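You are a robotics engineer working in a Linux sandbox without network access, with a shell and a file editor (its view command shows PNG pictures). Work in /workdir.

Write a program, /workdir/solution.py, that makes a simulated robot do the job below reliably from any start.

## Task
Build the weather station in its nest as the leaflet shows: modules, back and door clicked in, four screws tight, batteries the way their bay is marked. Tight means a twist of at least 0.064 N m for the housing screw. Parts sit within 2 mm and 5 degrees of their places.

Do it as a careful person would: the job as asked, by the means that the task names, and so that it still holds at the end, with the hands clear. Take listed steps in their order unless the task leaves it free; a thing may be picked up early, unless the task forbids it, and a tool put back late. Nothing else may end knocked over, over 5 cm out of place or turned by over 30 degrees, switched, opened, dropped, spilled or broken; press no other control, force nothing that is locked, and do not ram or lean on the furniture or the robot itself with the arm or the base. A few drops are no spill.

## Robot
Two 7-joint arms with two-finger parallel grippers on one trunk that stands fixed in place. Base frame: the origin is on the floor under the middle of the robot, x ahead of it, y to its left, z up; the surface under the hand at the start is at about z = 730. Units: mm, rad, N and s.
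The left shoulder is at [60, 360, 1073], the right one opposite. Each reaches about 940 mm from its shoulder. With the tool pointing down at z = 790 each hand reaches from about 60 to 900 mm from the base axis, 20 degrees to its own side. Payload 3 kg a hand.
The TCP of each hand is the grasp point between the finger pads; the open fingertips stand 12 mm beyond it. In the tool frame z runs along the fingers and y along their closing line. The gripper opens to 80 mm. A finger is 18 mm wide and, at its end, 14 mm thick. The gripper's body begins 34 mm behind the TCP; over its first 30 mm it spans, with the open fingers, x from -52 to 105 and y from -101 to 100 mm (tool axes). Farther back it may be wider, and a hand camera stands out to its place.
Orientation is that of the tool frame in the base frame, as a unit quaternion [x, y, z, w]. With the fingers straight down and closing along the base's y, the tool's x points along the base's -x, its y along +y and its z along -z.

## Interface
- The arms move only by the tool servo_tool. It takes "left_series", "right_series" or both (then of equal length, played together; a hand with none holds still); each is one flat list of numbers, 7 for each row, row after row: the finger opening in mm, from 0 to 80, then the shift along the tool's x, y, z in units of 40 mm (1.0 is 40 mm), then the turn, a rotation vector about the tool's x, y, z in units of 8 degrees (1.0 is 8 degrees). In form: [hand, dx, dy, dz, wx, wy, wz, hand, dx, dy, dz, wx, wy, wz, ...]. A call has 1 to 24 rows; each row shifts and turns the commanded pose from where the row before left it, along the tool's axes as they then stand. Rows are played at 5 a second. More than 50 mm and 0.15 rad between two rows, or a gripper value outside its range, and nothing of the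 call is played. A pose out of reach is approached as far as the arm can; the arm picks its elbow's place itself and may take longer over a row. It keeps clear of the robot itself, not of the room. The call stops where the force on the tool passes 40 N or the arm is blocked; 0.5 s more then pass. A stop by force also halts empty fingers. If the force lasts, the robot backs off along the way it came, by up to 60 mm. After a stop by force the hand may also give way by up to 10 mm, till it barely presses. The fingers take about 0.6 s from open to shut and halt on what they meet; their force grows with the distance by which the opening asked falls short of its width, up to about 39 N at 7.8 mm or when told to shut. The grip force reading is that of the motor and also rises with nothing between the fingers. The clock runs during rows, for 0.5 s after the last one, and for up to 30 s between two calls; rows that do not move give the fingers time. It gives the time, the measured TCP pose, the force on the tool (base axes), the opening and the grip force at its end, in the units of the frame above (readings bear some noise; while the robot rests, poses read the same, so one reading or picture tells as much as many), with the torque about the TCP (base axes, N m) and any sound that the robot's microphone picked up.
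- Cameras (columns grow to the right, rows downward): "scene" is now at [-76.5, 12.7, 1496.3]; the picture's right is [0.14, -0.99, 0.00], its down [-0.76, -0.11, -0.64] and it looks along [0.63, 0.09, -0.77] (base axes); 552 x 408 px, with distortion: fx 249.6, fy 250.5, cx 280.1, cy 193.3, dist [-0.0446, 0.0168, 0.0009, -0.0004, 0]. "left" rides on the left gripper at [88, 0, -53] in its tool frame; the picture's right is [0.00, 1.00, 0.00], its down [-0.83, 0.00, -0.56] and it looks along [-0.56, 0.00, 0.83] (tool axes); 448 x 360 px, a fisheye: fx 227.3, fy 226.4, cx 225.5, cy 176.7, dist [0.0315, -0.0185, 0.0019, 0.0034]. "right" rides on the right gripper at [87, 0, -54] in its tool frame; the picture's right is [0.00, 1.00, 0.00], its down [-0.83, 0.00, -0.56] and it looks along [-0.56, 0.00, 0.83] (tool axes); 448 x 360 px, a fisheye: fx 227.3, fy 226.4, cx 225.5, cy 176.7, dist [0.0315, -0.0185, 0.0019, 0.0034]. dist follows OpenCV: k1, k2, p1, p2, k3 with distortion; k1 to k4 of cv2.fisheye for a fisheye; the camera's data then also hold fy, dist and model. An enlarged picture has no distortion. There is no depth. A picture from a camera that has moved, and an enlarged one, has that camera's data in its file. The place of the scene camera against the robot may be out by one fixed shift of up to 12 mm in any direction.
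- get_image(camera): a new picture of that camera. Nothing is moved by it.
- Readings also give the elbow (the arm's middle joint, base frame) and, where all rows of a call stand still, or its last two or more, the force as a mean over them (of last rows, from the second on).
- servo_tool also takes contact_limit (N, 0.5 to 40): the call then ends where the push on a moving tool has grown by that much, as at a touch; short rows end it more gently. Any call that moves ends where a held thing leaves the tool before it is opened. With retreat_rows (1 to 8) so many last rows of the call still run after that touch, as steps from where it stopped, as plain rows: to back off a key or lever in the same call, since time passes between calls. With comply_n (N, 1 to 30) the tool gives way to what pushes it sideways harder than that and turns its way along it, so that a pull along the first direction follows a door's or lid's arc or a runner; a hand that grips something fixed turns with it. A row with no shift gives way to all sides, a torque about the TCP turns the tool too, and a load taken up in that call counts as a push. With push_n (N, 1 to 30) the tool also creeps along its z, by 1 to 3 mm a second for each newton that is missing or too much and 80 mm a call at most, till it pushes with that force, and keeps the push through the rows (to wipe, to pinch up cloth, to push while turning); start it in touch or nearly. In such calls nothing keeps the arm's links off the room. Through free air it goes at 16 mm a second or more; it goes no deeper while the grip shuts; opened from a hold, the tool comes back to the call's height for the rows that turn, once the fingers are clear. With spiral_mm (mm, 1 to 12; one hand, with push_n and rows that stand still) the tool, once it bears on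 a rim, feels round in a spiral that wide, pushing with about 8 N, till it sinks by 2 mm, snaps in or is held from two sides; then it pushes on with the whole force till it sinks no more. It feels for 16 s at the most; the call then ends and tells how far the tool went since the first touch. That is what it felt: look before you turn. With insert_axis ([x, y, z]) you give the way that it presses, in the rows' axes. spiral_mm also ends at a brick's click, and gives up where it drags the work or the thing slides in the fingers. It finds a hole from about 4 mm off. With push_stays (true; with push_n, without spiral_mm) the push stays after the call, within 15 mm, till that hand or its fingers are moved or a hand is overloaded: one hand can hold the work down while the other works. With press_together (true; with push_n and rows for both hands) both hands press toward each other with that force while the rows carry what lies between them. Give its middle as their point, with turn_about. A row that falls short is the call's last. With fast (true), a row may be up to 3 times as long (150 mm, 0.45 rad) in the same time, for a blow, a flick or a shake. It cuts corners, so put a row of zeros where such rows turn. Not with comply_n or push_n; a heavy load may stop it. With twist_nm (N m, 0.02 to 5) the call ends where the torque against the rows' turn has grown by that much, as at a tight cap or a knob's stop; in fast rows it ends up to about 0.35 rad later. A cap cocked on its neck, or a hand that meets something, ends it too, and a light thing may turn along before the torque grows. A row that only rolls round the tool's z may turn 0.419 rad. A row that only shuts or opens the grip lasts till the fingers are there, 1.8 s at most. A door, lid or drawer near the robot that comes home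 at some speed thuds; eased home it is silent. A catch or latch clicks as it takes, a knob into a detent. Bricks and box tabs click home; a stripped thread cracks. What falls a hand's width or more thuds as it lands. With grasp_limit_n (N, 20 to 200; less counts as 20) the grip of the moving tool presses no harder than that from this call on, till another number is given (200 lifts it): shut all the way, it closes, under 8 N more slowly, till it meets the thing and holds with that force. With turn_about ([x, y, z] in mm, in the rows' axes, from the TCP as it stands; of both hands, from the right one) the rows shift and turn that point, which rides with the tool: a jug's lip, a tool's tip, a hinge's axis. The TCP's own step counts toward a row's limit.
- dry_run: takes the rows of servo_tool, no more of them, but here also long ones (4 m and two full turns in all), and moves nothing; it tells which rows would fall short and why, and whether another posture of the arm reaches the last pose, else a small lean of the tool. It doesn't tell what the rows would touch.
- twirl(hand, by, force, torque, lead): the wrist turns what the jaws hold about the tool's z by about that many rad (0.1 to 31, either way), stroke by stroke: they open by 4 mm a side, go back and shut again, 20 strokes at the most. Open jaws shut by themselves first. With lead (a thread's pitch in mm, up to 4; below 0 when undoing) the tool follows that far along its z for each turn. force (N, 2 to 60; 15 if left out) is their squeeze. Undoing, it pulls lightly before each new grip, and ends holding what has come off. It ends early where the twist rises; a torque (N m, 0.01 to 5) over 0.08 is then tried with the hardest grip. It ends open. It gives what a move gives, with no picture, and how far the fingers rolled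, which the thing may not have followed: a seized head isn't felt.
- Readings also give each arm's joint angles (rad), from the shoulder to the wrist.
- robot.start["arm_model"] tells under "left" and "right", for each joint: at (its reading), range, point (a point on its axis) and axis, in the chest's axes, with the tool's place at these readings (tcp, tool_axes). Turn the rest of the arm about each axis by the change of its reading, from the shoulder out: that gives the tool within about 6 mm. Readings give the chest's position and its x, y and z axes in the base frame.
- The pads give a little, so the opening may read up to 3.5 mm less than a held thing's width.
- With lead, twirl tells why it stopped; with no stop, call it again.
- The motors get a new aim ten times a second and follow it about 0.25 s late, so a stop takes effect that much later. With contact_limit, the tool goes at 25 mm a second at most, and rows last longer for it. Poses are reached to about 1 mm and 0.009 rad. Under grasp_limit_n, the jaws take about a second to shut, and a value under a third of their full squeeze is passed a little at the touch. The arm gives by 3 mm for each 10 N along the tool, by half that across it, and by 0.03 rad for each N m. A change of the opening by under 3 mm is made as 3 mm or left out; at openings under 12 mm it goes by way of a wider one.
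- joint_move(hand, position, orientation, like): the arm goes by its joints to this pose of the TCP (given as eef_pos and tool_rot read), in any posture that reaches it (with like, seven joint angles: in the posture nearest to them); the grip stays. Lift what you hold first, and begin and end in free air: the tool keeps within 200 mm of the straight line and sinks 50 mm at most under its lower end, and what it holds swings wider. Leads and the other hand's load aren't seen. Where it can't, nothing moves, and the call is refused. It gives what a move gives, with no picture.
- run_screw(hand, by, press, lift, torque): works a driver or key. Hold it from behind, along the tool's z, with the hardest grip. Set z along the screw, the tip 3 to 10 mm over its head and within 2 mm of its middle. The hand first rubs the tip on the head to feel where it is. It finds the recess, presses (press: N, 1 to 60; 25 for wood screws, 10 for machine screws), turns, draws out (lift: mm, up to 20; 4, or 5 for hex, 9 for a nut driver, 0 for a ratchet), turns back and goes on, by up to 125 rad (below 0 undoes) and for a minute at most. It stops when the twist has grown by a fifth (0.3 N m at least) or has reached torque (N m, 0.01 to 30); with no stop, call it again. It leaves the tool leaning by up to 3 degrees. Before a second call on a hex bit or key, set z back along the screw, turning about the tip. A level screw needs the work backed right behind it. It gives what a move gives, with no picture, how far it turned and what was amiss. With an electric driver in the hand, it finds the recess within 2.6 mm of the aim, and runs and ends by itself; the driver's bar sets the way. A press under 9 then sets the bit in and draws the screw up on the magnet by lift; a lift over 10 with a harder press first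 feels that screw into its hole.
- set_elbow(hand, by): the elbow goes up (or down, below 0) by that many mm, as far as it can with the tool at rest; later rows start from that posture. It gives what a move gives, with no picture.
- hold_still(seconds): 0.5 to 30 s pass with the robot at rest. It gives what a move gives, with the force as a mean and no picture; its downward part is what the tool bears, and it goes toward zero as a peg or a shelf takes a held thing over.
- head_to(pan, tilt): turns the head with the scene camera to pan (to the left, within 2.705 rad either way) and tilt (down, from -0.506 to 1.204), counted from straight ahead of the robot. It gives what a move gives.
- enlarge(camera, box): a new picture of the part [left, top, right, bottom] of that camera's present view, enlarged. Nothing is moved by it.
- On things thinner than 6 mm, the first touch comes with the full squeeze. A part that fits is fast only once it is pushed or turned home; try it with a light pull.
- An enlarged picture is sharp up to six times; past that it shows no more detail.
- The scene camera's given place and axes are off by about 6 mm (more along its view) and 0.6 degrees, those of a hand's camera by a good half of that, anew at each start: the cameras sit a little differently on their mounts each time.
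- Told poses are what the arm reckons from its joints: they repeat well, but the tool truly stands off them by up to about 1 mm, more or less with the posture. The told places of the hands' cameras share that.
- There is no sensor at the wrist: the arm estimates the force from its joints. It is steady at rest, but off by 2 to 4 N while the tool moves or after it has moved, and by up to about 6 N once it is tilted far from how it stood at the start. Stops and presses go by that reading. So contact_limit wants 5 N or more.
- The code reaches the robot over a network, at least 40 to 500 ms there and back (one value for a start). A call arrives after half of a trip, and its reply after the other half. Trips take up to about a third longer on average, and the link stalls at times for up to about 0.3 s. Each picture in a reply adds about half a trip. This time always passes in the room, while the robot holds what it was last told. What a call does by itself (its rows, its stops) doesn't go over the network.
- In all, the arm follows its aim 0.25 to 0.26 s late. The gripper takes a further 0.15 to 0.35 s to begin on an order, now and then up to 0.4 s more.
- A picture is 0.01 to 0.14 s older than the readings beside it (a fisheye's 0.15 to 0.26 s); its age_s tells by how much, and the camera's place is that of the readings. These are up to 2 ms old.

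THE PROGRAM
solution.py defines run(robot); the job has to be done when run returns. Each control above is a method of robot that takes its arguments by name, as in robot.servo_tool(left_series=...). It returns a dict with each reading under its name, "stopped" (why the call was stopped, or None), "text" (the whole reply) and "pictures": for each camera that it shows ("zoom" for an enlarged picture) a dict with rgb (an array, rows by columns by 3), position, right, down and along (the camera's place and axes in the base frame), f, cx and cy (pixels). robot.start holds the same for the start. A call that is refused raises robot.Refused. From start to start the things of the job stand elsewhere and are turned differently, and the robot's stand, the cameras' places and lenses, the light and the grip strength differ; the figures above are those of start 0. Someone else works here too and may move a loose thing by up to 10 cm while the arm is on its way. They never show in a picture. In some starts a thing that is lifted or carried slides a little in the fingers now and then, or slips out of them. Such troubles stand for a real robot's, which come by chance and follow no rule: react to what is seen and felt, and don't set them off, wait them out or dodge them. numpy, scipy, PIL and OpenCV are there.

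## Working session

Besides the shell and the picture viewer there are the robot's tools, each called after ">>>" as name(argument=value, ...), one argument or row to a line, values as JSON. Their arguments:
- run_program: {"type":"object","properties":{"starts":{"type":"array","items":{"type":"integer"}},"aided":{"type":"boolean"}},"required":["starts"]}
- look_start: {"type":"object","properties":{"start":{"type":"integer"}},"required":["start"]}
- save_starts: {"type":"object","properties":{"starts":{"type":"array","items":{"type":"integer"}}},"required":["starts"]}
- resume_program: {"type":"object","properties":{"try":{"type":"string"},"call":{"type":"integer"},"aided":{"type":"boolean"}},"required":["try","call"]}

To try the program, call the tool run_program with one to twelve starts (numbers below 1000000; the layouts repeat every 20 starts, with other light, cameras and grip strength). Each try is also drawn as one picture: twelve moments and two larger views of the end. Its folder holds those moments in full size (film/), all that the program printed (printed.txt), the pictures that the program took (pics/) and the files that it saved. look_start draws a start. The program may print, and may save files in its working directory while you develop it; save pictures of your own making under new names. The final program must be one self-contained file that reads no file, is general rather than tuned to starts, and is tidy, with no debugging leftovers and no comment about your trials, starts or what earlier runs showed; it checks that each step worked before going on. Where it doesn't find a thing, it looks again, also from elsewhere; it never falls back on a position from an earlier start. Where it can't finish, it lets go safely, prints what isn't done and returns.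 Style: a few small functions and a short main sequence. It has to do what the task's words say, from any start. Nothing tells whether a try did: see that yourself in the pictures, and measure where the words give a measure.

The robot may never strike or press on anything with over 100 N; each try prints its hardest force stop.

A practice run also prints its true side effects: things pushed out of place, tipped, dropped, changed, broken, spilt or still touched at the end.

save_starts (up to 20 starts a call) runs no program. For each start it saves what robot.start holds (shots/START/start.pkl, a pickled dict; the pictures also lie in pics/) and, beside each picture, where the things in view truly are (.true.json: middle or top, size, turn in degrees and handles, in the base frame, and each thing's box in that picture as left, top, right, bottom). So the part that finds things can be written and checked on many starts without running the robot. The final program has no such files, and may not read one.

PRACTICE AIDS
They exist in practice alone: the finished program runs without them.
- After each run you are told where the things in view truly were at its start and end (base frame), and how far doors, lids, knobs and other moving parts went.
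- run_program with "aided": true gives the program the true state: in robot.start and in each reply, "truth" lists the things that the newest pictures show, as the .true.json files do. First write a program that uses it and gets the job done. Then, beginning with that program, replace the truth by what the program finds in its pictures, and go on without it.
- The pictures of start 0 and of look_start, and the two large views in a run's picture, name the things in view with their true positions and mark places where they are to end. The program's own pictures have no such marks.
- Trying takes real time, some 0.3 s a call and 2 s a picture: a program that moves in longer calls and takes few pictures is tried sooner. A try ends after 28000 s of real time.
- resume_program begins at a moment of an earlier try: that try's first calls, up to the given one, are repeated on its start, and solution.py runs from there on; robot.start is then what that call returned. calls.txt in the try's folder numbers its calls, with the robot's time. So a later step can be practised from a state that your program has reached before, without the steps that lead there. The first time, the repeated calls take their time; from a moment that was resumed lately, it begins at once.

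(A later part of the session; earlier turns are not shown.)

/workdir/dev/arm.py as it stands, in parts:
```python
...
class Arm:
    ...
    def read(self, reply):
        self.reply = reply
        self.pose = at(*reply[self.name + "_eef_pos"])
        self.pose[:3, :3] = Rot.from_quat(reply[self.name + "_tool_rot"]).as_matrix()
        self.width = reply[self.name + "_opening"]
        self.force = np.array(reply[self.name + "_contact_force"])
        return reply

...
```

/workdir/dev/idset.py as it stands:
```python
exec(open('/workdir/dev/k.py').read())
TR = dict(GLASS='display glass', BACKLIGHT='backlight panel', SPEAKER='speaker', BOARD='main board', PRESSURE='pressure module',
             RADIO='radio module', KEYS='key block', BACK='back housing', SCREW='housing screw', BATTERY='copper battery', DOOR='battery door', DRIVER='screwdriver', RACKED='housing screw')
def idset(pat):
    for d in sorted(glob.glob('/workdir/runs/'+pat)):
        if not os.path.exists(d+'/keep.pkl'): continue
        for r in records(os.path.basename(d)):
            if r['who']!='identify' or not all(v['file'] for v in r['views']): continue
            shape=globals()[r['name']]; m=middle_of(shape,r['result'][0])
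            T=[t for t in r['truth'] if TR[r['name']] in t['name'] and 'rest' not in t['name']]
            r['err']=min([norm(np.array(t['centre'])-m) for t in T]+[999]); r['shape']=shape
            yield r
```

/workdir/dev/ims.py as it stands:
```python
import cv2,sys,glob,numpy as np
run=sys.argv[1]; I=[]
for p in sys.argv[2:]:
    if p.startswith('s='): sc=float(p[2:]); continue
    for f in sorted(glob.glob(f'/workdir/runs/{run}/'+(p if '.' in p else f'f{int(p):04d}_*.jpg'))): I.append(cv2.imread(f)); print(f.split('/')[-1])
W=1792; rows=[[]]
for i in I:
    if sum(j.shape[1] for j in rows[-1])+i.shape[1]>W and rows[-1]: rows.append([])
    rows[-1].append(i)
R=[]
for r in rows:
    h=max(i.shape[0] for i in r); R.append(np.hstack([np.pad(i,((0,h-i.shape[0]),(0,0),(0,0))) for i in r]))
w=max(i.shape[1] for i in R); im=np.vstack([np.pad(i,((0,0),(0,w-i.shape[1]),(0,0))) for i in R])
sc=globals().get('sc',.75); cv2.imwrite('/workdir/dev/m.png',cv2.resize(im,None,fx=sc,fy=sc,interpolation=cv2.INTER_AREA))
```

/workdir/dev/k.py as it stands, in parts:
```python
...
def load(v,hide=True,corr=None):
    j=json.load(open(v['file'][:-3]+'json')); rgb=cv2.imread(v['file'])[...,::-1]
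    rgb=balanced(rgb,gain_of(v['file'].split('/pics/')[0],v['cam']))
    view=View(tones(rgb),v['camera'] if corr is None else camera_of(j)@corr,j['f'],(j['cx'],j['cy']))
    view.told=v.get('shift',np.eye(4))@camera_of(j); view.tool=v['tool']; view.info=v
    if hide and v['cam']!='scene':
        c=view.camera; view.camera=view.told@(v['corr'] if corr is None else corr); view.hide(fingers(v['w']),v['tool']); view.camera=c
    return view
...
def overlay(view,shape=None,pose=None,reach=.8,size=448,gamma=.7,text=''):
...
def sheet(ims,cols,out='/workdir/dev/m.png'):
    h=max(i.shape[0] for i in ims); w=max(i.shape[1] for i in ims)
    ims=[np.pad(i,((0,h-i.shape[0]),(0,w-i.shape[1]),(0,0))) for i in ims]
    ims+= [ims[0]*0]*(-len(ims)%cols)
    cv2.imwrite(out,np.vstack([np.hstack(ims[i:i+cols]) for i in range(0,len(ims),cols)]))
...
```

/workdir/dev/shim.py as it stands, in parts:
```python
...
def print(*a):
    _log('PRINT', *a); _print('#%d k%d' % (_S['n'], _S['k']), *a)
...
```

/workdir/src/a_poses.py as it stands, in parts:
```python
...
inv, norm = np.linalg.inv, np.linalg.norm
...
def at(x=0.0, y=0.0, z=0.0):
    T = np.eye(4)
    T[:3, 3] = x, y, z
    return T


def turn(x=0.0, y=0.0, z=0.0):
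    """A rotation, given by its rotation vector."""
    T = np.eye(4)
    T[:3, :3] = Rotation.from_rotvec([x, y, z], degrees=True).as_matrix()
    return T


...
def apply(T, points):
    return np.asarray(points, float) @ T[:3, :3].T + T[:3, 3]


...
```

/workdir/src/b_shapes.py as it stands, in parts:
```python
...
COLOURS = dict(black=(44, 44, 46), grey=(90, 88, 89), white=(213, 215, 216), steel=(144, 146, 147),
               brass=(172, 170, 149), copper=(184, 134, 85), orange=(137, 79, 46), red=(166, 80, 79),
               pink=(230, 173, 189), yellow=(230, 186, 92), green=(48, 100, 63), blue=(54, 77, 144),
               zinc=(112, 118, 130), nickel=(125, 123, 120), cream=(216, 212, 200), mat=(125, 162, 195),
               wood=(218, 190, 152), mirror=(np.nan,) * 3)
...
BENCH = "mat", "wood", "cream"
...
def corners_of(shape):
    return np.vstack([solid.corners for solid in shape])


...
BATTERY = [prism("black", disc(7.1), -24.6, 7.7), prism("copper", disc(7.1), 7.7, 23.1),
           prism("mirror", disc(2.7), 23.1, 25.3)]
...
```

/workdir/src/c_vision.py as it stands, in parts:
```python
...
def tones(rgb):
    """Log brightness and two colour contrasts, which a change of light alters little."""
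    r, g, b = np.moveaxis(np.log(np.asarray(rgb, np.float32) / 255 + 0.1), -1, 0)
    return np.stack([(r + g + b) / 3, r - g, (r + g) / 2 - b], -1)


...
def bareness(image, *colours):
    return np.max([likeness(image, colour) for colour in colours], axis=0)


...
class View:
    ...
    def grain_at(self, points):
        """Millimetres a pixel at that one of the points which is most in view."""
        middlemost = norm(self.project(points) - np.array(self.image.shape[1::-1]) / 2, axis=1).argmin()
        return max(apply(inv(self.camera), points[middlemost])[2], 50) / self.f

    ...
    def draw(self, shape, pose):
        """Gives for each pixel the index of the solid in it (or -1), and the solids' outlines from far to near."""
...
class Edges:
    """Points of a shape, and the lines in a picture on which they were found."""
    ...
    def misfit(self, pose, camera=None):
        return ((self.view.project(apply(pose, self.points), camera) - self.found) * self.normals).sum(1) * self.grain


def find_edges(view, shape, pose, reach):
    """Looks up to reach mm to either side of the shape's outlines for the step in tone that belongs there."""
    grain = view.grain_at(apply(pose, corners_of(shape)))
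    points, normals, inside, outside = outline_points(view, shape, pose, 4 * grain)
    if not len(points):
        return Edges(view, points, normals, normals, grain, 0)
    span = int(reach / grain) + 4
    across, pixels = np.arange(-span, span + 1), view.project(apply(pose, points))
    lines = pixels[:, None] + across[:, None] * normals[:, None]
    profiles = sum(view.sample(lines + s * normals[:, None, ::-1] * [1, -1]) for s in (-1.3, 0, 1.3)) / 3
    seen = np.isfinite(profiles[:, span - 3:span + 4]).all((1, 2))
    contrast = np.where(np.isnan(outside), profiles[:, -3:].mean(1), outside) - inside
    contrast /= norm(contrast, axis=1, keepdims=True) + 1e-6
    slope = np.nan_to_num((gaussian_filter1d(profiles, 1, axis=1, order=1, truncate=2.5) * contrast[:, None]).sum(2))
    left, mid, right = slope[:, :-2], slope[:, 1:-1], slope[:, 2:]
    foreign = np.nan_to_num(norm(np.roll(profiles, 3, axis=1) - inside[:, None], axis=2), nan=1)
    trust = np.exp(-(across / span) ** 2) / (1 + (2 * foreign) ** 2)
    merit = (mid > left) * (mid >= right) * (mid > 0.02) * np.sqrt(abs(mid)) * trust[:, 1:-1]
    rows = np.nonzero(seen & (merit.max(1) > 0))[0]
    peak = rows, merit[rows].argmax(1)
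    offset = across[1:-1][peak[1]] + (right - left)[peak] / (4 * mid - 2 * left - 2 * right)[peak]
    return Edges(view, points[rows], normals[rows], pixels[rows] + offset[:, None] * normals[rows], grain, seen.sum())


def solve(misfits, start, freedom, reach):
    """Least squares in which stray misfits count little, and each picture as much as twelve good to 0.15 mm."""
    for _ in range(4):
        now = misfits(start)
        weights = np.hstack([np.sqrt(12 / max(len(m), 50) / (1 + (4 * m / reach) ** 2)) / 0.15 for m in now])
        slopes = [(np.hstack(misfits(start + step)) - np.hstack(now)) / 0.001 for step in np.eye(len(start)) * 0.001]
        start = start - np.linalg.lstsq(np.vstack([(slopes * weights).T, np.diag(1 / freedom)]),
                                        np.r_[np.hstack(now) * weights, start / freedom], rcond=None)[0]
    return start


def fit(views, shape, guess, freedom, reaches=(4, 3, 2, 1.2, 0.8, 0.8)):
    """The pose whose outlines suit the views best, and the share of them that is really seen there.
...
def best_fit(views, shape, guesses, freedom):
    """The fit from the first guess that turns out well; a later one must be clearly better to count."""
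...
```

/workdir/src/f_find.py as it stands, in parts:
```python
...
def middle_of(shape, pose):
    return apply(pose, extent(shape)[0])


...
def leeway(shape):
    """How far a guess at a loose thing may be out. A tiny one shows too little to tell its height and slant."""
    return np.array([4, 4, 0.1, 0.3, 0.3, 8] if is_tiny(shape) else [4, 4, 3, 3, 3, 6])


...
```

View /workdir/dev/m.png

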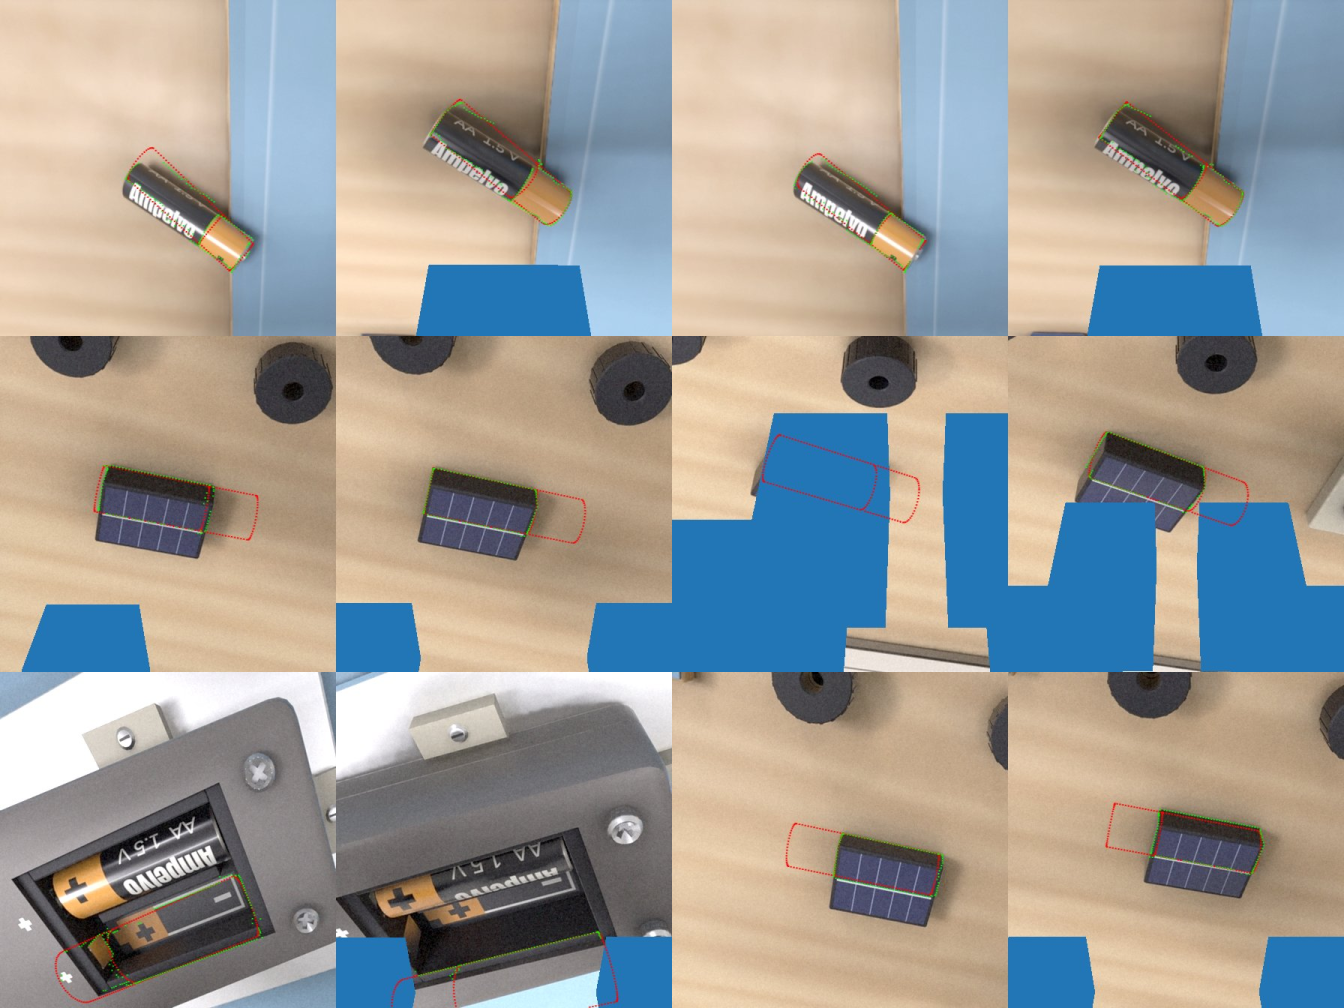

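```bash
cd /workdir && cat > dev/t4.py <<'E'
exec(open('/workdir/dev/idset.py').read())
R=[r for r in idset('057_start311') if r['name']=='BATTERY' and r['n'] in (1323,1377,1546,1662)]
ims=[]
for r in R:
    views=[load(v) for v in r['views']]
    m=middle_of(BATTERY,r['result'][0])
    t=min([t for t in r['truth'] if 'battery' in t['name']],key=lambda t:norm(np.array(t['centre'])-m))
    print(t); print('guess',r['guess'][:3,3],r['guess'][:3,2],'res',r['result'][0][:3,3],r['result'][0][:3,2],r['result'][1], 'eye',r['more'])
    g=r['guess']; mid=middle_of(BATTERY,g); sight=(mid-r['more'])/(mid-r['more'])[2]
    for tilt in (0,12,-12):
      for dz in (0,-4,-8):
        p=at(*dz*sight)@g@turn(x=tilt)
        p2,q=fit(views,BATTERY,p,leeway(BATTERY))
        print(tilt,dz,'q%.2f'%q,middle_of(BATTERY,p2)-t['centre'],p2[:3,2])
        if r is R[0] and tilt: ims+= [overlay(v,BATTERY,p2,size=300,text='%d %d %.2f'%(tilt,dz,q)) for v in views]
sheet(ims,6)
E
python3 dev/t4.py
```

```text
{'name': 'black and copper battery', 'centre': [555.0, -349.0, 742.0], 'size': [50.0, 14.0, 14.0], 'yaw': 61.0, 'tilt': 48, 'foot_top_z': [727.0, 757.0]}
guess [ 549.49 -347.73  745.1 ] [0.77 0.64 0.  ] res [ 552.69 -347.38  742.05] [0.65 0.76 0.11] 0.4032460014066817 eye [ 460.94 -346.47  944.62]
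0 0 q0.29 [-2.08  1.89  0.09] [0.65 0.76 0.11]
0 -4 q0.28 [-2.03  1.87 -0.08] [0.64 0.76 0.12]
0 -8 q0.28 [-1.96  1.87 -0.33] [0.64 0.76 0.13]
12 0 q0.26 [-3.23  2.44  2.71] [ 0.71  0.7  -0.08]
12 -4 q0.29 [-2.29  2.15  1.55] [ 0.69  0.72 -0.04]
12 -8 q0.25 [-1.81  1.52 -0.73] [ 0.75  0.63 -0.17]
-12 0 q0.28 [-1.41  1.52 -0.89] [0.57 0.79 0.25]
-12 -4 q0.28 [-1.25  1.43 -1.  ] [0.56 0.79 0.25]
-12 -8 q0.29 [-1.15  1.5  -1.37] [0.57 0.78 0.25]
{'name': 'black and copper battery', 'centre': [555.0, -349.0, 742.0], 'size': [50.0, 14.0, 14.0], 'yaw': 61.0, 'tilt': 48, 'foot_top_z': [727.0, 757.0]}
guess [ 549.49 -347.73  745.1 ] [0.77 0.64 0.  ] res [ 553.32 -348.15  741.91] [0.56 0.8  0.21] 0.4992095552936464 eye [ 425.36 -364.61  944.13]
0 0 q0.29 [-1.89  1.64  0.09] [0.63 0.77 0.14]
0 -4 q0.28 [-2.02  1.84 -0.01] [0.64 0.76 0.12]
0 -8 q0.28 [-1.76  1.76 -0.4 ] [0.63 0.76 0.14]
12 0 q0.26 [-2.63  2.23  2.02] [ 0.7   0.72 -0.05]
12 -4 q0.26 [-2.53  2.21  1.83] [ 0.69  0.72 -0.04]
12 -8 q0.23 [-2.4   1.92  0.78] [ 0.74  0.66 -0.13]
-12 0 q0.35 [-1.4   1.28 -0.27] [0.55 0.8  0.24]
-12 -4 q0.31 [-1.29  1.41 -0.88] [0.56 0.79 0.25]
-12 -8 q0.32 [-1.1   1.35 -1.08] [0.55 0.79 0.25]
{'name': 'black and copper battery', 'centre': [555.0, -349.0, 742.0], 'size': [50.0, 14.0, 14.0], 'yaw': 61.0, 'tilt': 48, 'foot_top_z': [727.0, 757.0]}
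guess [ 550.67 -347.73  745.1 ] [0.77 0.64 0.  ] res [ 552.81 -347.75  742.16] [0.62 0.77 0.12] 0.425518770268752 eye [ 461.36 -346.26  944.33]
0 0 q0.31 [-1.98  1.52  0.2 ] [0.62 0.77 0.12]
0 -4 q0.27 [-2.12  1.76 -0.03] [0.64 0.76 0.12]
0 -8 q0.27 [-2.02  1.77 -0.25] [0.64 0.76 0.12]
12 0 q0.25 [-2.79  2.13  2.12] [ 0.69  0.72 -0.05]
12 -4 q0.28 [-2.47  2.14  1.52] [ 0.69  0.72 -0.04]
12 -8 q0.24 [-1.78  1.31 -1.4 ] [ 0.75  0.63 -0.18]
-12 0 q0.31 [-1.66  1.46 -0.71] [0.57 0.79 0.25]
-12 -4 q0.31 [-1.34  1.31 -0.87] [0.56 0.79 0.25]
-12 -8 q0.30 [-1.41  1.4  -1.05] [0.56 0.79 0.25]
{'name': 'black and copper battery', 'centre': [555.0, -349.0, 742.0], 'size': [50.0, 14.0, 14.0], 'yaw': 61.0, 'tilt': 48, 'foot_top_z': [727.0, 757.0]}
guess [ 549.49 -347.73  745.1 ] [0.77 0.64 0.  ] res [ 553.16 -348.06  741.81] [0.57 0.8  0.21] 0.4875625389889744 eye [ 461.02 -346.32  943.51]
0 0 q0.27 [-2.15  1.73  0.08] [0.63 0.76 0.13]
0 -4 q0.28 [-2.05  1.73 -0.16] [0.63 0.76 0.14]
0 -8 q0.29 [-1.99  1.74 -0.26] [0.63 0.76 0.13]
12 0 q0.25 [-2.61  2.16  2.08] [ 0.69  0.72 -0.06]
12 -4 q0.25 [-2.68  2.24  1.95] [ 0.7   0.72 -0.05]
12 -8 q0.23 [-1.82  1.3  -0.99] [ 0.76  0.62 -0.19]
-12 0 q0.35 [-1.5   1.23 -0.24] [0.55 0.8  0.24]
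-12 -4 q0.30 [-1.36  1.39 -0.86] [0.56 0.79 0.25]
-12 -8 q0.30 [-1.22  1.43 -1.16] [0.56 0.79 0.26]
```

View /workdir/dev/m.png

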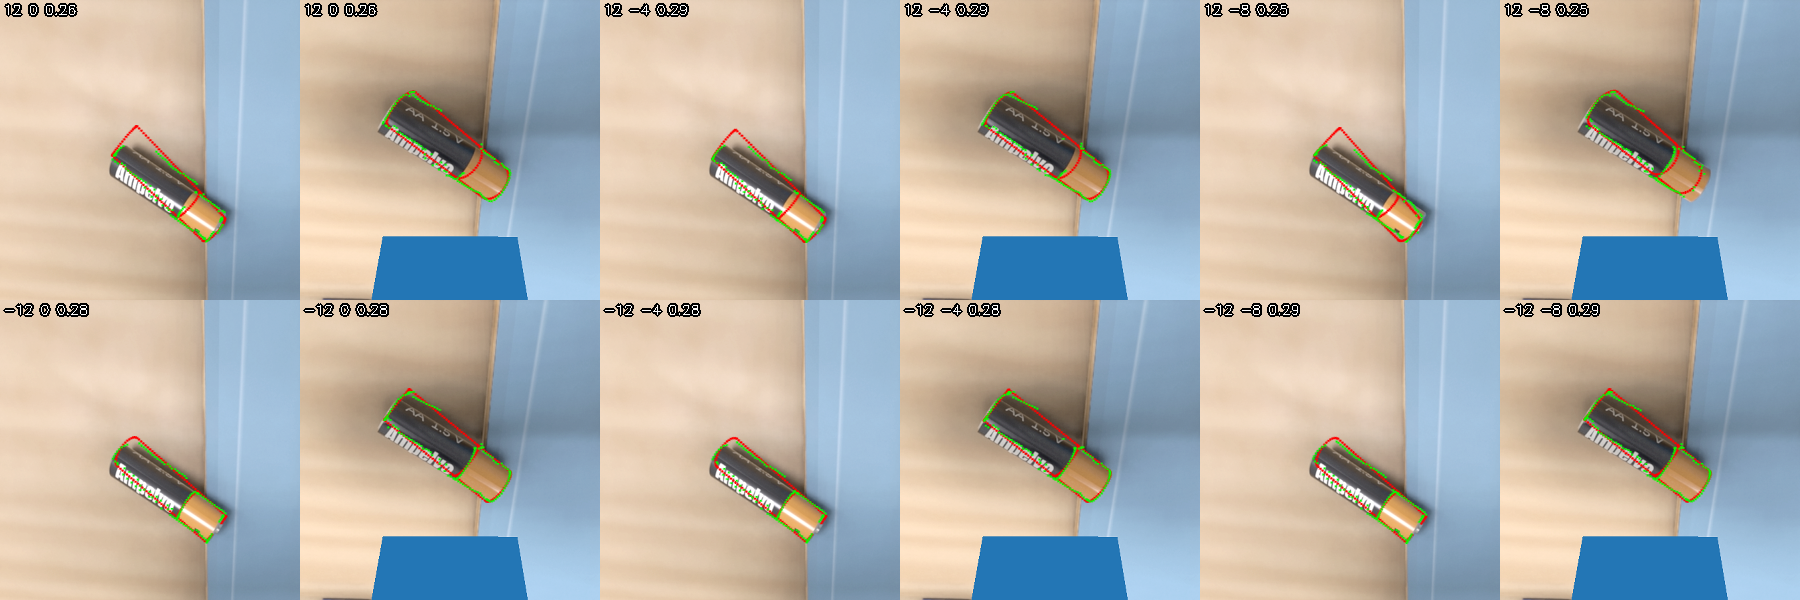

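```bash
cd /workdir && cat > dev/t4.py <<'E'
exec(open('/workdir/dev/idset.py').read())
import time
R=[r for r in idset('057_start311') if r['name']=='BATTERY' and r['n'] in (1323,1377,1546,1662)]
ims=[]
def percolour(views,shape,pose):
    out={}
    for c in set(s.colour for s in shape)-{'mirror'}:
        pass
for r in R:
    views=[load(v) for v in r['views']]
    p=r['result'][0]; mid=middle_of(BATTERY,p)
    for tag,T in [('',at())]+[('yaw%d'%a,turn(z=a)) for a in (-12,12)]+[('sh%d,%d'%s,at(*s)) for s in ((4,0),(-4,0),(0,4),(0,-4))]:
        t=time.time(); p2,q=fit(views,BATTERY,at(*mid)@T@at(*-mid)@p,leeway(BATTERY))
        print(tag,'q%.2f'%q,middle_of(BATTERY,p2)-(555,-349,742),p2[:3,2],'%.2fs'%(time.time()-t))
        if r is R[0] and tag: ims+= [overlay(v,BATTERY,p2,size=300,text='%s %.2f'%(tag,q)) for v in views]
sheet(ims,6)
E
python3 dev/t4.py
```

```text
 q0.40 [-1.18  0.98 -0.07] [0.55 0.81 0.21] 0.05s
yaw-12 q0.28 [-1.91  1.74 -0.44] [0.62 0.77 0.17] 0.04s
yaw12 q0.82 [-0.39  0.36  0.37] [0.48 0.86 0.19] 0.04s
sh4,0 q0.82 [-0.39  0.36  0.35] [0.48 0.86 0.19] 0.04s
sh-4,0 q0.29 [-1.96  1.75 -0.58] [0.61 0.77 0.18] 0.04s
sh0,4 q0.29 [-1.93  1.73 -0.55] [0.61 0.77 0.18] 0.04s
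sh0,-4 q0.82 [-0.39  0.36  0.36] [0.48 0.86 0.19] 0.04s
 q0.80 [-0.65  0.42  0.55] [0.48 0.86 0.2 ] 0.04s
yaw-12 q0.37 [-1.31  1.12 -0.23] [0.55 0.8  0.23] 0.04s
yaw12 q0.81 [-0.65  0.42  0.56] [0.48 0.86 0.2 ] 0.04s
sh4,0 q0.80 [-0.65  0.42  0.55] [0.48 0.86 0.2 ] 0.04s
sh-4,0 q0.32 [-1.34  1.42 -0.72] [0.55 0.8  0.26] 0.04s
sh0,4 q0.34 [-1.21  1.39 -0.71] [0.54 0.8  0.26] 0.04s
sh0,-4 q0.80 [-0.65  0.42  0.55] [0.48 0.86 0.2 ] 0.04s
 q0.42 [-1.28  0.87  0.05] [0.54 0.81 0.21] 0.04s
yaw-12 q0.26 [-1.82  1.56 -0.67] [0.6  0.78 0.19] 0.04s
yaw12 q0.83 [-0.51  0.33  0.27] [0.48 0.85 0.19] 0.04s
sh4,0 q0.82 [-0.51  0.33  0.26] [0.48 0.85 0.19] 0.04s
sh-4,0 q0.29 [-1.63  1.41 -0.83] [0.57 0.79 0.23] 0.04s
sh0,4 q0.29 [-1.55  1.38 -0.82] [0.57 0.79 0.23] 0.04s
sh0,-4 q0.82 [-0.52  0.33  0.26] [0.48 0.85 0.19] 0.04s
 q0.76 [-0.64  0.36  0.49] [0.48 0.85 0.2 ] 0.04s
yaw-12 q0.31 [-1.35  1.4  -0.94] [0.56 0.79 0.25] 0.04s
yaw12 q0.77 [-0.64  0.36  0.51] [0.48 0.86 0.2 ] 0.04s
sh4,0 q0.76 [-0.64  0.36  0.49] [0.48 0.85 0.2 ] 0.04s
sh-4,0 q0.30 [-1.65  1.53 -0.72] [0.56 0.79 0.26] 0.04s
sh0,4 q0.36 [-1.36  1.27 -0.56] [0.54 0.8  0.25] 0.04s
sh0,-4 q0.76 [-0.64  0.36  0.49] [0.48 0.85 0.2 ] 0.04s
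```

View /workdir/dev/m.png

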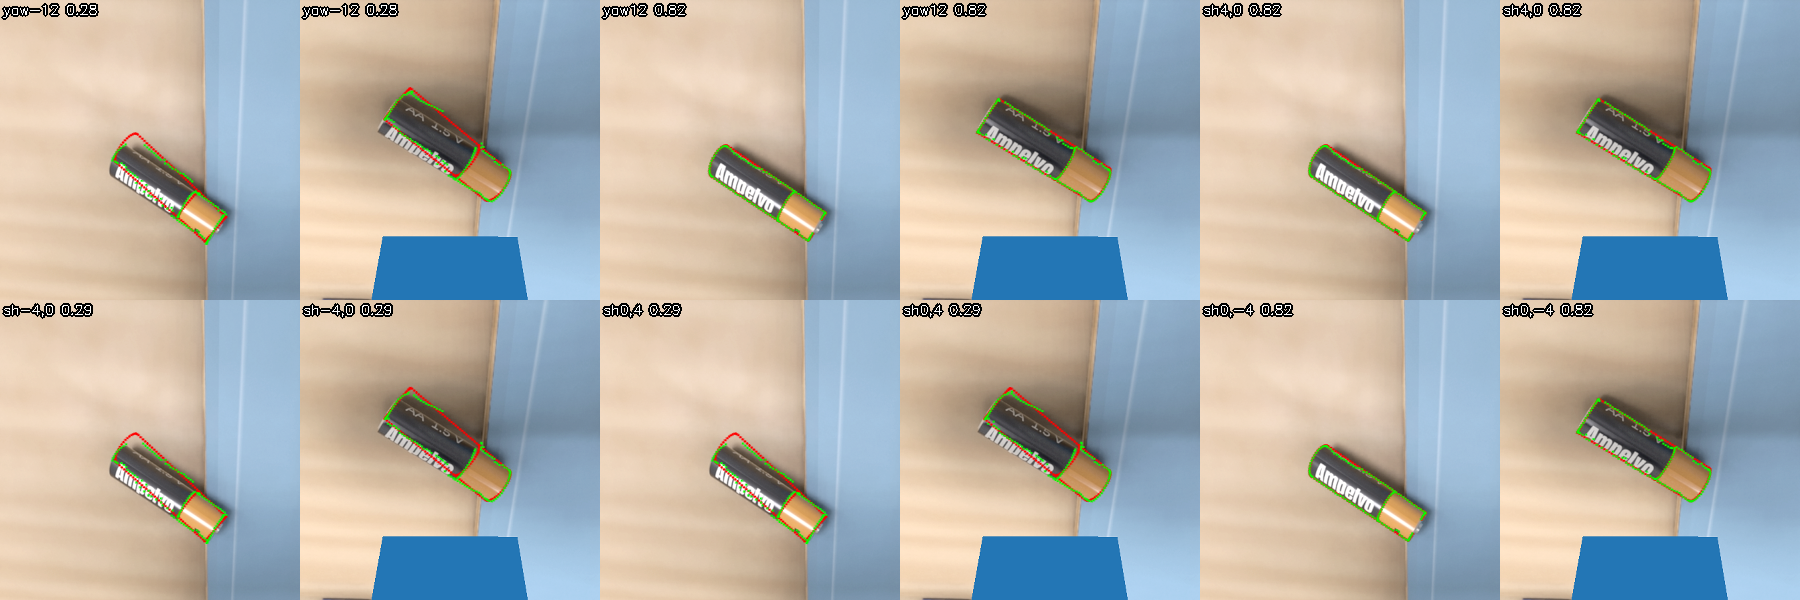

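```bash
cd /workdir && cat > dev/t5.py <<'E'
exec(open('/workdir/dev/idset.py').read())
import inspect
src=open('/workdir/src/c_vision.py').read()
i=src.index('def find_edges'); j=src.index('def solve')
exec(src[i:j].replace('def find_edges','def find_edges2').replace('return Edges(view, points, normals, normals, grain, 0)','return None').replace('grain, seen.sum())','grain, seen.sum()), inside[seen][:,0], inside[rows][:,0], np.isnan(outside[seen][:,0]), np.isnan(outside[rows][:,0]), points[seen], len(points)'))
def shares(views,shape,pose):
    out={}; tot=[0,0]
    for v in views:
        r=find_edges2(v,shape,pose,.8)
        if r is None: continue
        e,s,f,so,fo,pts,n=r; hit=abs(e.misfit(pose))<.25+e.grain/2; tot[0]+=len(s); tot[1]+=n
        for c in set(x.colour for x in shape)-{'mirror'}:
            t=tones(COLOURS[c])[0]; o=out.setdefault(c,np.zeros(2,int)); o+=[(hit&(abs(f-t)<1e-5)).sum(),(abs(s-t)<1e-5).sum()]
    return {c:o.tolist() for c,o in out.items()},tot
def inner(views,shape,pose):
    o=[]
    for view in views:
        outside=view.draw(shape,pose)[0]<0
        gap=cv2.distanceTransform(np.uint8(outside),cv2.DIST_L2,3)*view.grain_at(apply(pose,corners_of(shape)))
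        band=view.image[(abs(gap-3.5)<1)&np.isfinite(view.image[...,0])]
        if len(band)>50: o.append(np.mean(bareness(band,*BENCH)>.3))
    return np.mean(o) if o else 0
def ident(views,shape,gp,eye):
    middle=middle_of(shape,gp); sight=(middle-eye)/(middle-eye)[2]
    tilts=[(0,0),(14,0),(-14,0),(0,14),(0,-14)]
    trials=[at(*middle+dz*sight)@turn(*tilt)@at(*-middle)@gp for tilt in tilts for dz in (0,-8,8,4)]
    pose,q=best_fit(views,shape,trials,leeway(shape)); qs=[q]
    for _ in range(2):
        pivot=at(*middle_of(shape,pose))
        pose,q=best_fit(views,shape,[pivot@n@inv(pivot)@pose for n in (at(),at(4),at(-4),at(0,4),at(0,-4),turn(z=12),turn(z=-12))],leeway(shape)); qs.append(q)
    return pose,qs
half=int(sys.argv[1]); R=[]; cnt={}
for k,r in enumerate(idset('05[2-7]*')):
    if k%2!=half or r['name'] in ('SCREW','RACKED') or r['result'][1]<.3: continue
    key=(r['run'],r['name'],r['err']<3 and r['result'][1]>.75)
    cnt[key]=cnt.get(key,0)+1
    if key[2] and (cnt[key]>1 or not r['run'].startswith('057')) or cnt[key]>14: continue
    views=[load(v) for v in r['views']]; pose,qs=ident(views,r['shape'],r['guess'],r['more'])
    m=middle_of(r['shape'],pose); T=[t for t in r['truth'] if TR[r['name']] in t['name'] and 'rest' not in t['name']]
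    err=min([norm(np.array(t['centre'])-m) for t in T]+[999])
    R.append(dict(name=r['name'],run=r['run'],n=r['n'],err0=r['err'],s0=r['result'][1],err=err,qs=qs,pose=pose,sh=shares(views,r['shape'],pose),alone=inner(views,r['shape'],pose),views=r['views']))
pickle.dump(R,open(f'/workdir/dev/t5_{half}.pkl','wb'))
E
export OMP_NUM_THREADS=1 OPENBLAS_NUM_THREADS=1; (time python3 dev/t5.py 0) & (python3 dev/t5.py 1) & wait
```

```text
real	2m52.642s
user	2m47.031s
sys	0m1.081s
```

```bash
cd /workdir && cat > dev/t6.py <<'E'
import pickle,numpy as np
R=sum([pickle.load(open(f'/workdir/dev/t5_{h}.pkl','rb')) for h in (0,1)],[])
def gm(r,p=.3):
    sh=r['sh'][0]; w=np.array([n**p for h,n in sh.values() if n>=10]); s=np.array([h/n for h,n in sh.values() if n>=10])
    return np.exp((w*np.log(s+.02)).sum()/w.sum()) if len(w) else 0
for name in sorted(set(r['name'] for r in R)):
  for lab,f in (('pos',lambda e:e<4.5),('near',lambda e:4.5<=e<15),('neg',lambda e:e>=15)):
    S=[r for r in R if r['name']==name and f(r['err'])]
    if not S: continue
    P=lambda a:np.percentile(a,[0,10,50,90,100]).round(2)
    print('%-9s %-4s %3d'%(name,lab,len(S)),'q0',P([r['qs'][0] for r in S]),'q',P([r['qs'][2] for r in S]),'gm',P([gm(r) for r in S]),'alone',P([r['alone'] for r in S]))
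print()
for r in R:
    if r['err']>=4.5 and r['qs'][2]>.4 or r['err']<4.5 and min(gm(r),r['qs'][2])<.5 and r['name']!='DRIVER':
        print(r['name'],r['run'][-3:],r['n'],'err %.0f>%.0f'%(r['err0'],r['err']),np.round(r['qs'],2),'gm%.2f al%.2f'%(gm(r),r['alone']),'vis%.2f'%(r['sh'][1][0]/max(r['sh'][1][1],1)),r['sh'][0])
E
python3 dev/t6.py
```

```text
BACK      pos   11 q0 [0.78 0.78 0.87 0.9  0.9 ] q [0.78 0.78 0.87 0.9  0.9 ] gm [0.83 0.84 0.92 0.94 0.95] alone [0.74 0.85 0.87 0.9  0.94]
BACKLIGHT pos   13 q0 [0.79 0.89 0.92 1.   1.  ] q [0.79 0.88 0.92 1.   1.  ] gm [0.73 0.81 0.89 1.02 1.02] alone [0.   0.63 0.71 0.81 0.82]
BATTERY   pos   39 q0 [0.29 0.39 0.68 0.77 0.79] q [0.59 0.63 0.7  0.79 0.85] gm [0.64 0.66 0.72 0.83 0.86] alone [0.   0.04 0.85 0.98 1.  ]
BATTERY   near   4 q0 [0.22 0.28 0.44 0.48 0.49] q [0.2  0.26 0.45 0.53 0.55] gm [0.2  0.27 0.47 0.55 0.57] alone [0.   0.01 0.04 0.18 0.22]
BATTERY   neg   56 q0 [0.21 0.25 0.32 0.44 0.5 ] q [0.23 0.24 0.32 0.42 0.49] gm [0.11 0.13 0.28 0.39 0.52] alone [0.   0.04 0.19 0.84 1.  ]
BOARD     pos   11 q0 [0.76 0.77 0.8  0.83 0.85] q [0.76 0.77 0.8  0.83 0.85] gm [0.77 0.78 0.83 0.84 0.86] alone [0.88 0.9  0.92 0.96 0.96]
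DOOR      pos    9 q0 [0.87 0.87 0.88 0.89 0.92] q [0.87 0.87 0.88 0.89 0.92] gm [0.89 0.89 0.9  0.91 0.94] alone [0.82 0.84 0.86 0.88 0.89]
DRIVER    pos  133 q0 [0.62 0.67 0.73 0.76 0.81] q [0.63 0.69 0.74 0.78 0.83] gm [0.59 0.63 0.68 0.72 0.79] alone [0.68 0.71 0.77 0.86 0.99]
DRIVER    near   2 q0 [0.69 0.69 0.69 0.7  0.7 ] q [0.69 0.69 0.7  0.7  0.7 ] gm [0.68 0.68 0.68 0.68 0.68] alone [0.73 0.73 0.73 0.73 0.73]
GLASS     pos   14 q0 [0.87 0.87 0.91 0.95 0.96] q [0.86 0.87 0.92 0.95 0.95] gm [0.84 0.85 0.93 0.97 0.98] alone [0.48 0.62 0.67 0.75 0.76]
GLASS     neg    6 q0 [0.21 0.21 0.29 0.31 0.32] q [0.2  0.21 0.31 0.32 0.32] gm [0.21 0.21 0.27 0.31 0.31] alone [0.48 0.49 0.53 0.55 0.56]
KEYS      pos   17 q0 [0.66 0.73 0.93 0.98 0.99] q [0.57 0.67 0.93 0.98 0.99] gm [0.6  0.69 0.94 1.   1.01] alone [0.1  0.1  0.81 0.99 1.  ]
KEYS      near  25 q0 [0.33 0.35 0.47 0.81 0.91] q [0.32 0.36 0.48 0.8  0.91] gm [0.33 0.37 0.5  0.82 0.93] alone [0.03 0.05 0.11 0.98 0.99]
KEYS      neg    8 q0 [0.24 0.3  0.41 0.45 0.46] q [0.23 0.29 0.42 0.46 0.46] gm [0.25 0.31 0.44 0.48 0.48] alone [0.19 0.25 0.93 0.98 1.  ]
PRESSURE  pos   22 q0 [0.28 0.33 0.93 0.98 1.  ] q [0.29 0.38 0.92 0.98 1.  ] gm [0.17 0.26 0.93 1.   1.02] alone [0.77 0.8  0.93 1.   1.  ]
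PRESSURE  near  13 q0 [0.27 0.29 0.32 0.42 0.43] q [0.3  0.31 0.37 0.44 0.47] gm [0.17 0.24 0.34 0.44 0.48] alone [0.41 0.7  0.74 0.82 0.95]
PRESSURE  neg    5 q0 [0.32 0.34 0.39 0.42 0.43] q [0.33 0.34 0.37 0.44 0.47] gm [0.34 0.35 0.39 0.46 0.5 ] alone [0.34 0.34 0.75 0.86 0.89]
RADIO     pos   17 q0 [0.69 0.86 0.95 1.   1.  ] q [0.79 0.89 0.95 1.   1.  ] gm [0.8  0.86 0.97 1.02 1.02] alone [0.77 0.85 0.94 1.   1.  ]
RADIO     near   2 q0 [0.45 0.47 0.56 0.64 0.66] q [0.51 0.53 0.57 0.62 0.63] gm [0.18 0.19 0.26 0.32 0.33] alone [0.94 0.94 0.96 0.97 0.98]
SPEAKER   pos   11 q0 [0.79 0.82 0.86 0.89 0.9 ] q [0.79 0.82 0.86 0.88 0.89] gm [0.82 0.85 0.89 0.92 0.92] alone [0.95 1.   1.   1.   1.  ]

KEYS 205 361 err 96>96 [0.45 0.44 0.44] gm0.46 al0.92 vis1.00 {'orange': [126, 287]}
BATTERY 209 1208 err 13>13 [0.46 0.5  0.5 ] gm0.50 al0.22 vis0.96 {'black': [113, 205], 'copper': [58, 144]}
BATTERY 214 997 err 17>18 [0.31 0.32 0.42] gm0.40 al0.06 vis0.85 {'black': [100, 207], 'copper': [20, 73]}
PRESSURE 300 484 err 18>19 [0.43 0.42 0.47] gm0.50 al0.89 vis1.00 {'red': [44, 77], 'black': [54, 130], 'steel': [1, 2]}
PRESSURE 301 598 err 4>4 [0.35 0.35 0.32] gm0.17 al0.83 vis1.00 {'red': [52, 124], 'black': [27, 82], 'steel': [0, 40]}
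KEYS 303 445 err 8>8 [0.74 0.78 0.78] gm0.80 al0.74 vis1.00 {'orange': [189, 242]}
KEYS 303 492 err 5>5 [0.72 0.7  0.72] gm0.73 al0.07 vis1.00 {'orange': [166, 234]}
KEYS 303 530 err 92>92 [0.44 0.44 0.44] gm0.46 al0.97 vis1.00 {'orange': [127, 286]}
KEYS 303 547 err 8>8 [0.8 0.8 0.8] gm0.82 al0.71 vis1.00 {'orange': [191, 240]}
RADIO 304 529 err 5>6 [0.45 0.5  0.51] gm0.18 al0.94 vis1.00 {'black': [123, 208], 'blue': [0, 31], 'steel': [0, 0]}
KEYS 305 406 err 7>7 [0.9 0.9 0.9] gm0.92 al0.05 vis1.00 {'orange': [207, 231]}
KEYS 305 406 err 10>5 [0.45 0.37 0.46] gm0.48 al0.05 vis1.00 {'orange': [152, 328]}
KEYS 307 407 err 4>5 [0.6  0.61 0.64] gm0.66 al0.09 vis1.00 {'orange': [158, 246]}
KEYS 307 407 err 7>7 [0.59 0.55 0.65] gm0.61 al0.06 vis1.00 {'orange': [140, 237]}
KEYS 307 407 err 5>5 [0.47 0.46 0.46] gm0.48 al0.09 vis1.00 {'orange': [149, 323]}
KEYS 307 446 err 9>9 [0.91 0.91 0.91] gm0.93 al0.77 vis1.00 {'orange': [224, 247]}
DRIVER 307 1489 err 5>5 [0.7 0.7 0.7] gm0.68 al0.73 vis0.90 {'black': [36, 74], 'yellow': [143, 207], 'grey': [281, 343], 'steel': [205, 331]}
KEYS 309 419 err 6>6 [0.72 0.72 0.72] gm0.74 al0.07 vis1.00 {'orange': [173, 241]}
BATTERY 311 1422 err 480>480 [0.43 0.44 0.41] gm0.13 al0.70 vis0.62 {'black': [86, 115], 'copper': [0, 93]}
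BATTERY 311 1447 err 484>484 [0.47 0.47 0.47] gm0.14 al0.73 vis0.52 {'black': [81, 113], 'copper': [0, 59]}
BATTERY 311 1486 err 489>492 [0.4  0.37 0.42] gm0.32 al0.62 vis1.00 {'black': [117, 211], 'copper': [13, 97]}
BATTERY 311 1561 err 40>37 [0.37 0.48 0.49] gm0.52 al0.00 vis1.00 {'black': [103, 218], 'copper': [54, 101]}
BATTERY 311 1571 err 20>21 [0.35 0.33 0.43] gm0.42 al0.00 vis0.97 {'black': [106, 215], 'copper': [28, 93]}
BATTERY 311 1624 err 31>31 [0.47 0.44 0.41] gm0.35 al0.11 vis0.67 {'black': [81, 159], 'copper': [14, 73]}
BATTERY 311 1641 err 21>21 [0.34 0.35 0.41] gm0.33 al0.00 vis0.94 {'black': [91, 179], 'copper': [10, 65]}
BATTERY 209 1235 err 12>12 [0.49 0.53 0.55] gm0.57 al0.07 vis0.64 {'black': [73, 104], 'copper': [33, 79]}
BATTERY 214 902 err 9>9 [0.41 0.41 0.4 ] gm0.44 al0.00 vis1.00 {'black': [75, 211], 'copper': [50, 98]}
BATTERY 218 728 err 130>129 [0.33 0.4  0.45] gm0.41 al0.98 vis1.00 {'black': [123, 223], 'copper': [23, 95]}
PRESSURE 301 598 err 1>1 [0.5  0.49 0.53] gm0.20 al0.90 vis1.00 {'black': [77, 140], 'red': [0, 10], 'steel': [0, 0]}
KEYS 303 407 err 5>5 [0.69 0.7  0.69] gm0.72 al0.07 vis1.00 {'orange': [153, 219]}
KEYS 303 492 err 5>5 [0.47 0.48 0.48] gm0.50 al0.03 vis1.00 {'orange': [156, 323]}
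KEYS 303 530 err 92>92 [0.44 0.46 0.46] gm0.48 al0.94 vis1.00 {'orange': [112, 241]}
KEYS 303 530 err 92>92 [0.46 0.45 0.45] gm0.47 al0.97 vis1.00 {'orange': [126, 277]}
PRESSURE 304 595 err 4>3 [0.43 0.41 0.38] gm0.41 al0.80 vis1.00 {'black': [42, 77], 'red': [29, 107], 'steel': [16, 38]}
KEYS 305 406 err 28>28 [0.39 0.41 0.4 ] gm0.41 al0.27 vis1.00 {'orange': [122, 312]}
KEYS 305 406 err 6>5 [0.38 0.37 0.47] gm0.47 al0.06 vis1.00 {'orange': [157, 348]}
KEYS 305 444 err 8>8 [0.82 0.8  0.8 ] gm0.82 al0.71 vis1.00 {'orange': [199, 248]}
PRESSURE 305 604 err 8>7 [0.43 0.42 0.42] gm0.40 al0.70 vis1.00 {'black': [68, 143], 'red': [17, 60], 'steel': [0, 0]}
PRESSURE 305 630 err 8>7 [0.42 0.41 0.44] gm0.42 al0.70 vis1.00 {'black': [72, 142], 'red': [18, 62], 'steel': [0, 0]}
PRESSURE 305 656 err 5>6 [0.29 0.32 0.43] gm0.48 al0.82 vis1.00 {'black': [52, 137], 'red': [28, 48], 'steel': [0, 0]}
PRESSURE 305 682 err 11>10 [0.42 0.42 0.47] gm0.35 al0.74 vis1.00 {'black': [9, 56], 'red': [63, 94], 'steel': [6, 23]}
PRESSURE 305 708 err 5>7 [0.3  0.3  0.42] gm0.44 al0.82 vis1.00 {'black': [46, 137], 'red': [27, 46], 'steel': [0, 0]}
KEYS 307 407 err 8>8 [0.49 0.49 0.48] gm0.50 al0.18 vis1.00 {'orange': [155, 323]}
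DRIVER 307 1489 err 5>5 [0.69 0.69 0.69] gm0.68 al0.73 vis0.90 {'black': [36, 74], 'grey': [280, 343], 'steel': [205, 330], 'yellow': [144, 208]}
KEYS 308 401 err 6>6 [0.44 0.45 0.44] gm0.47 al0.98 vis1.00 {'orange': [145, 325]}
RADIO 308 495 err 5>6 [0.66 0.64 0.63] gm0.33 al0.98 vis1.00 {'black': [141, 196], 'blue': [2, 31], 'steel': [0, 0]}
PRESSURE 308 559 err 4>4 [0.28 0.29 0.29] gm0.25 al0.77 vis1.00 {'black': [12, 75], 'red': [46, 112], 'steel': [6, 36]}
PRESSURE 308 596 err 5>7 [0.41 0.43 0.41] gm0.27 al0.95 vis1.00 {'black': [39, 132], 'red': [3, 17], 'steel': [0, 0]}
PRESSURE 308 596 err 4>4 [0.38 0.35 0.38] gm0.33 al1.00 vis1.00 {'black': [26, 79], 'red': [57, 118], 'steel': [6, 38]}
KEYS 309 419 err 12>12 [0.43 0.42 0.43] gm0.45 al0.04 vis1.00 {'orange': [129, 300]}
KEYS 309 457 err 8>8 [0.76 0.75 0.78] gm0.77 al0.88 vis1.00 {'orange': [186, 248]}
PRESSURE 311 527 err 10>1 [0.28 0.45 0.44] gm0.49 al0.98 vis1.00 {'black': [53, 140], 'red': [28, 45], 'steel': [0, 0]}
BATTERY 311 1447 err 485>484 [0.5  0.47 0.47] gm0.14 al0.73 vis0.52 {'black': [81, 113], 'copper': [0, 60]}
BATTERY 311 1557 err 20>21 [0.33 0.45 0.4 ] gm0.32 al0.00 vis0.98 {'black': [109, 213], 'copper': [14, 92]}
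```

```bash
cd /workdir && cat > dev/t7.py <<'E'
exec(open('/workdir/dev/idset.py').read())
P=lambda a:np.percentile(a,[0,5,10,25,50,90,100]).round(2)
R=[r for r in idset('05[3-7]*') if r['name'] in ('SCREW','RACKED')]
G={}
for r in R:
    k=(r['run'],r['n']); 
    if k not in G or r['result'][1]>G[k]['result'][1]: G[k]=r
for lab,f in (('pos',lambda e:e<5),('neg',lambda e:e>=5)):
  for name in ('SCREW','RACKED'):
    S=[r for r in G.values() if f(r['err']) and r['name']==name]
    if S: print(lab,name,len(S),P([r['result'][1] for r in S]))
for r in G.values():
    if r['err']<5 and r['result'][1]<.7 or r['err']>=5 and r['result'][1]>.35: print(r['name'],r['run'],r['n'],'err%.0f %.2f'%(r['err'],r['result'][1]))
E
python3 dev/t7.py; python3 dev/ims.py 057_start303 530 445 492 547
```

```text
pos SCREW 152 [0.37 0.54 0.6  0.75 0.94 1.21 1.4 ]
pos RACKED 33 [0.66 0.68 0.7  0.8  0.95 1.12 1.25]
neg SCREW 41 [0.07 0.15 0.18 0.24 0.31 0.41 0.47]
neg RACKED 9 [0.1  0.1  0.11 0.11 0.22 0.35 0.37]
SCREW 053_start203 207 err2 0.37
SCREW 053_start203 337 err1 0.56
SCREW 053_start203 366 err1 0.61
SCREW 053_start203 393 err1 0.61
SCREW 053_start203 428 err1 0.69
SCREW 053_start207 207 err1 0.56
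SCREW 053_start207 500 err2 0.60
SCREW 053_start207 686 err1 0.70
SCREW 053_start207 778 err1 0.66
SCREW 053_start207 806 err1 0.63
SCREW 053_start209 236 err1 0.67
SCREW 053_start209 398 err1 0.54
SCREW 053_start209 563 err1 0.60
SCREW 053_start209 644 err5 0.37
SCREW 053_start209 673 err6 0.37
SCREW 053_start209 706 err7 0.42
SCREW 053_start209 734 err2 0.52
SCREW 053_start210 209 err1 0.60
SCREW 053_start210 340 err1 0.50
SCREW 053_start210 369 err2 0.47
RACKED 053_start210 500 err4 0.66
SCREW 053_start210 621 err999 0.38
SCREW 053_start210 639 err7 0.35
SCREW 053_start210 643 err15 0.38
SCREW 053_start210 650 err999 0.43
SCREW 053_start210 672 err999 0.37
SCREW 053_start210 676 err999 0.41
SCREW 053_start210 680 err999 0.47
SCREW 053_start210 761 err999 0.40
SCREW 053_start210 779 err999 0.42
RACKED 053_start210 783 err999 0.37
RACKED 053_start210 793 err3 0.69
SCREW 053_start211 208 err2 0.55
SCREW 053_start211 338 err1 0.68
SCREW 053_start211 363 err2 0.66
SCREW 053_start211 398 err2 0.59
SCREW 053_start211 529 err1 0.54
SCREW 053_start219 336 err2 0.46
SCREW 053_start219 467 err1 0.42
RACKED 053_start219 597 err4 0.68
SCREW 054_start203 352 err1 0.58
SCREW 054_start217 510 err1 0.69
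SCREW 054_start219 480 err1 0.62
SCREW 054_start219 579 err1 0.63
SCREW 057_start303 953 err0 0.68
SCREW 057_start307 895 err2 0.60
SCREW 057_start307 1196 err90 0.39
RACKED 057_start308 956 err3 0.68
f0530_identify_KEYS.jpg
f0445_identify_KEYS.jpg
f0492_identify_KEYS.jpg
f0547_identify_KEYS.jpg
```

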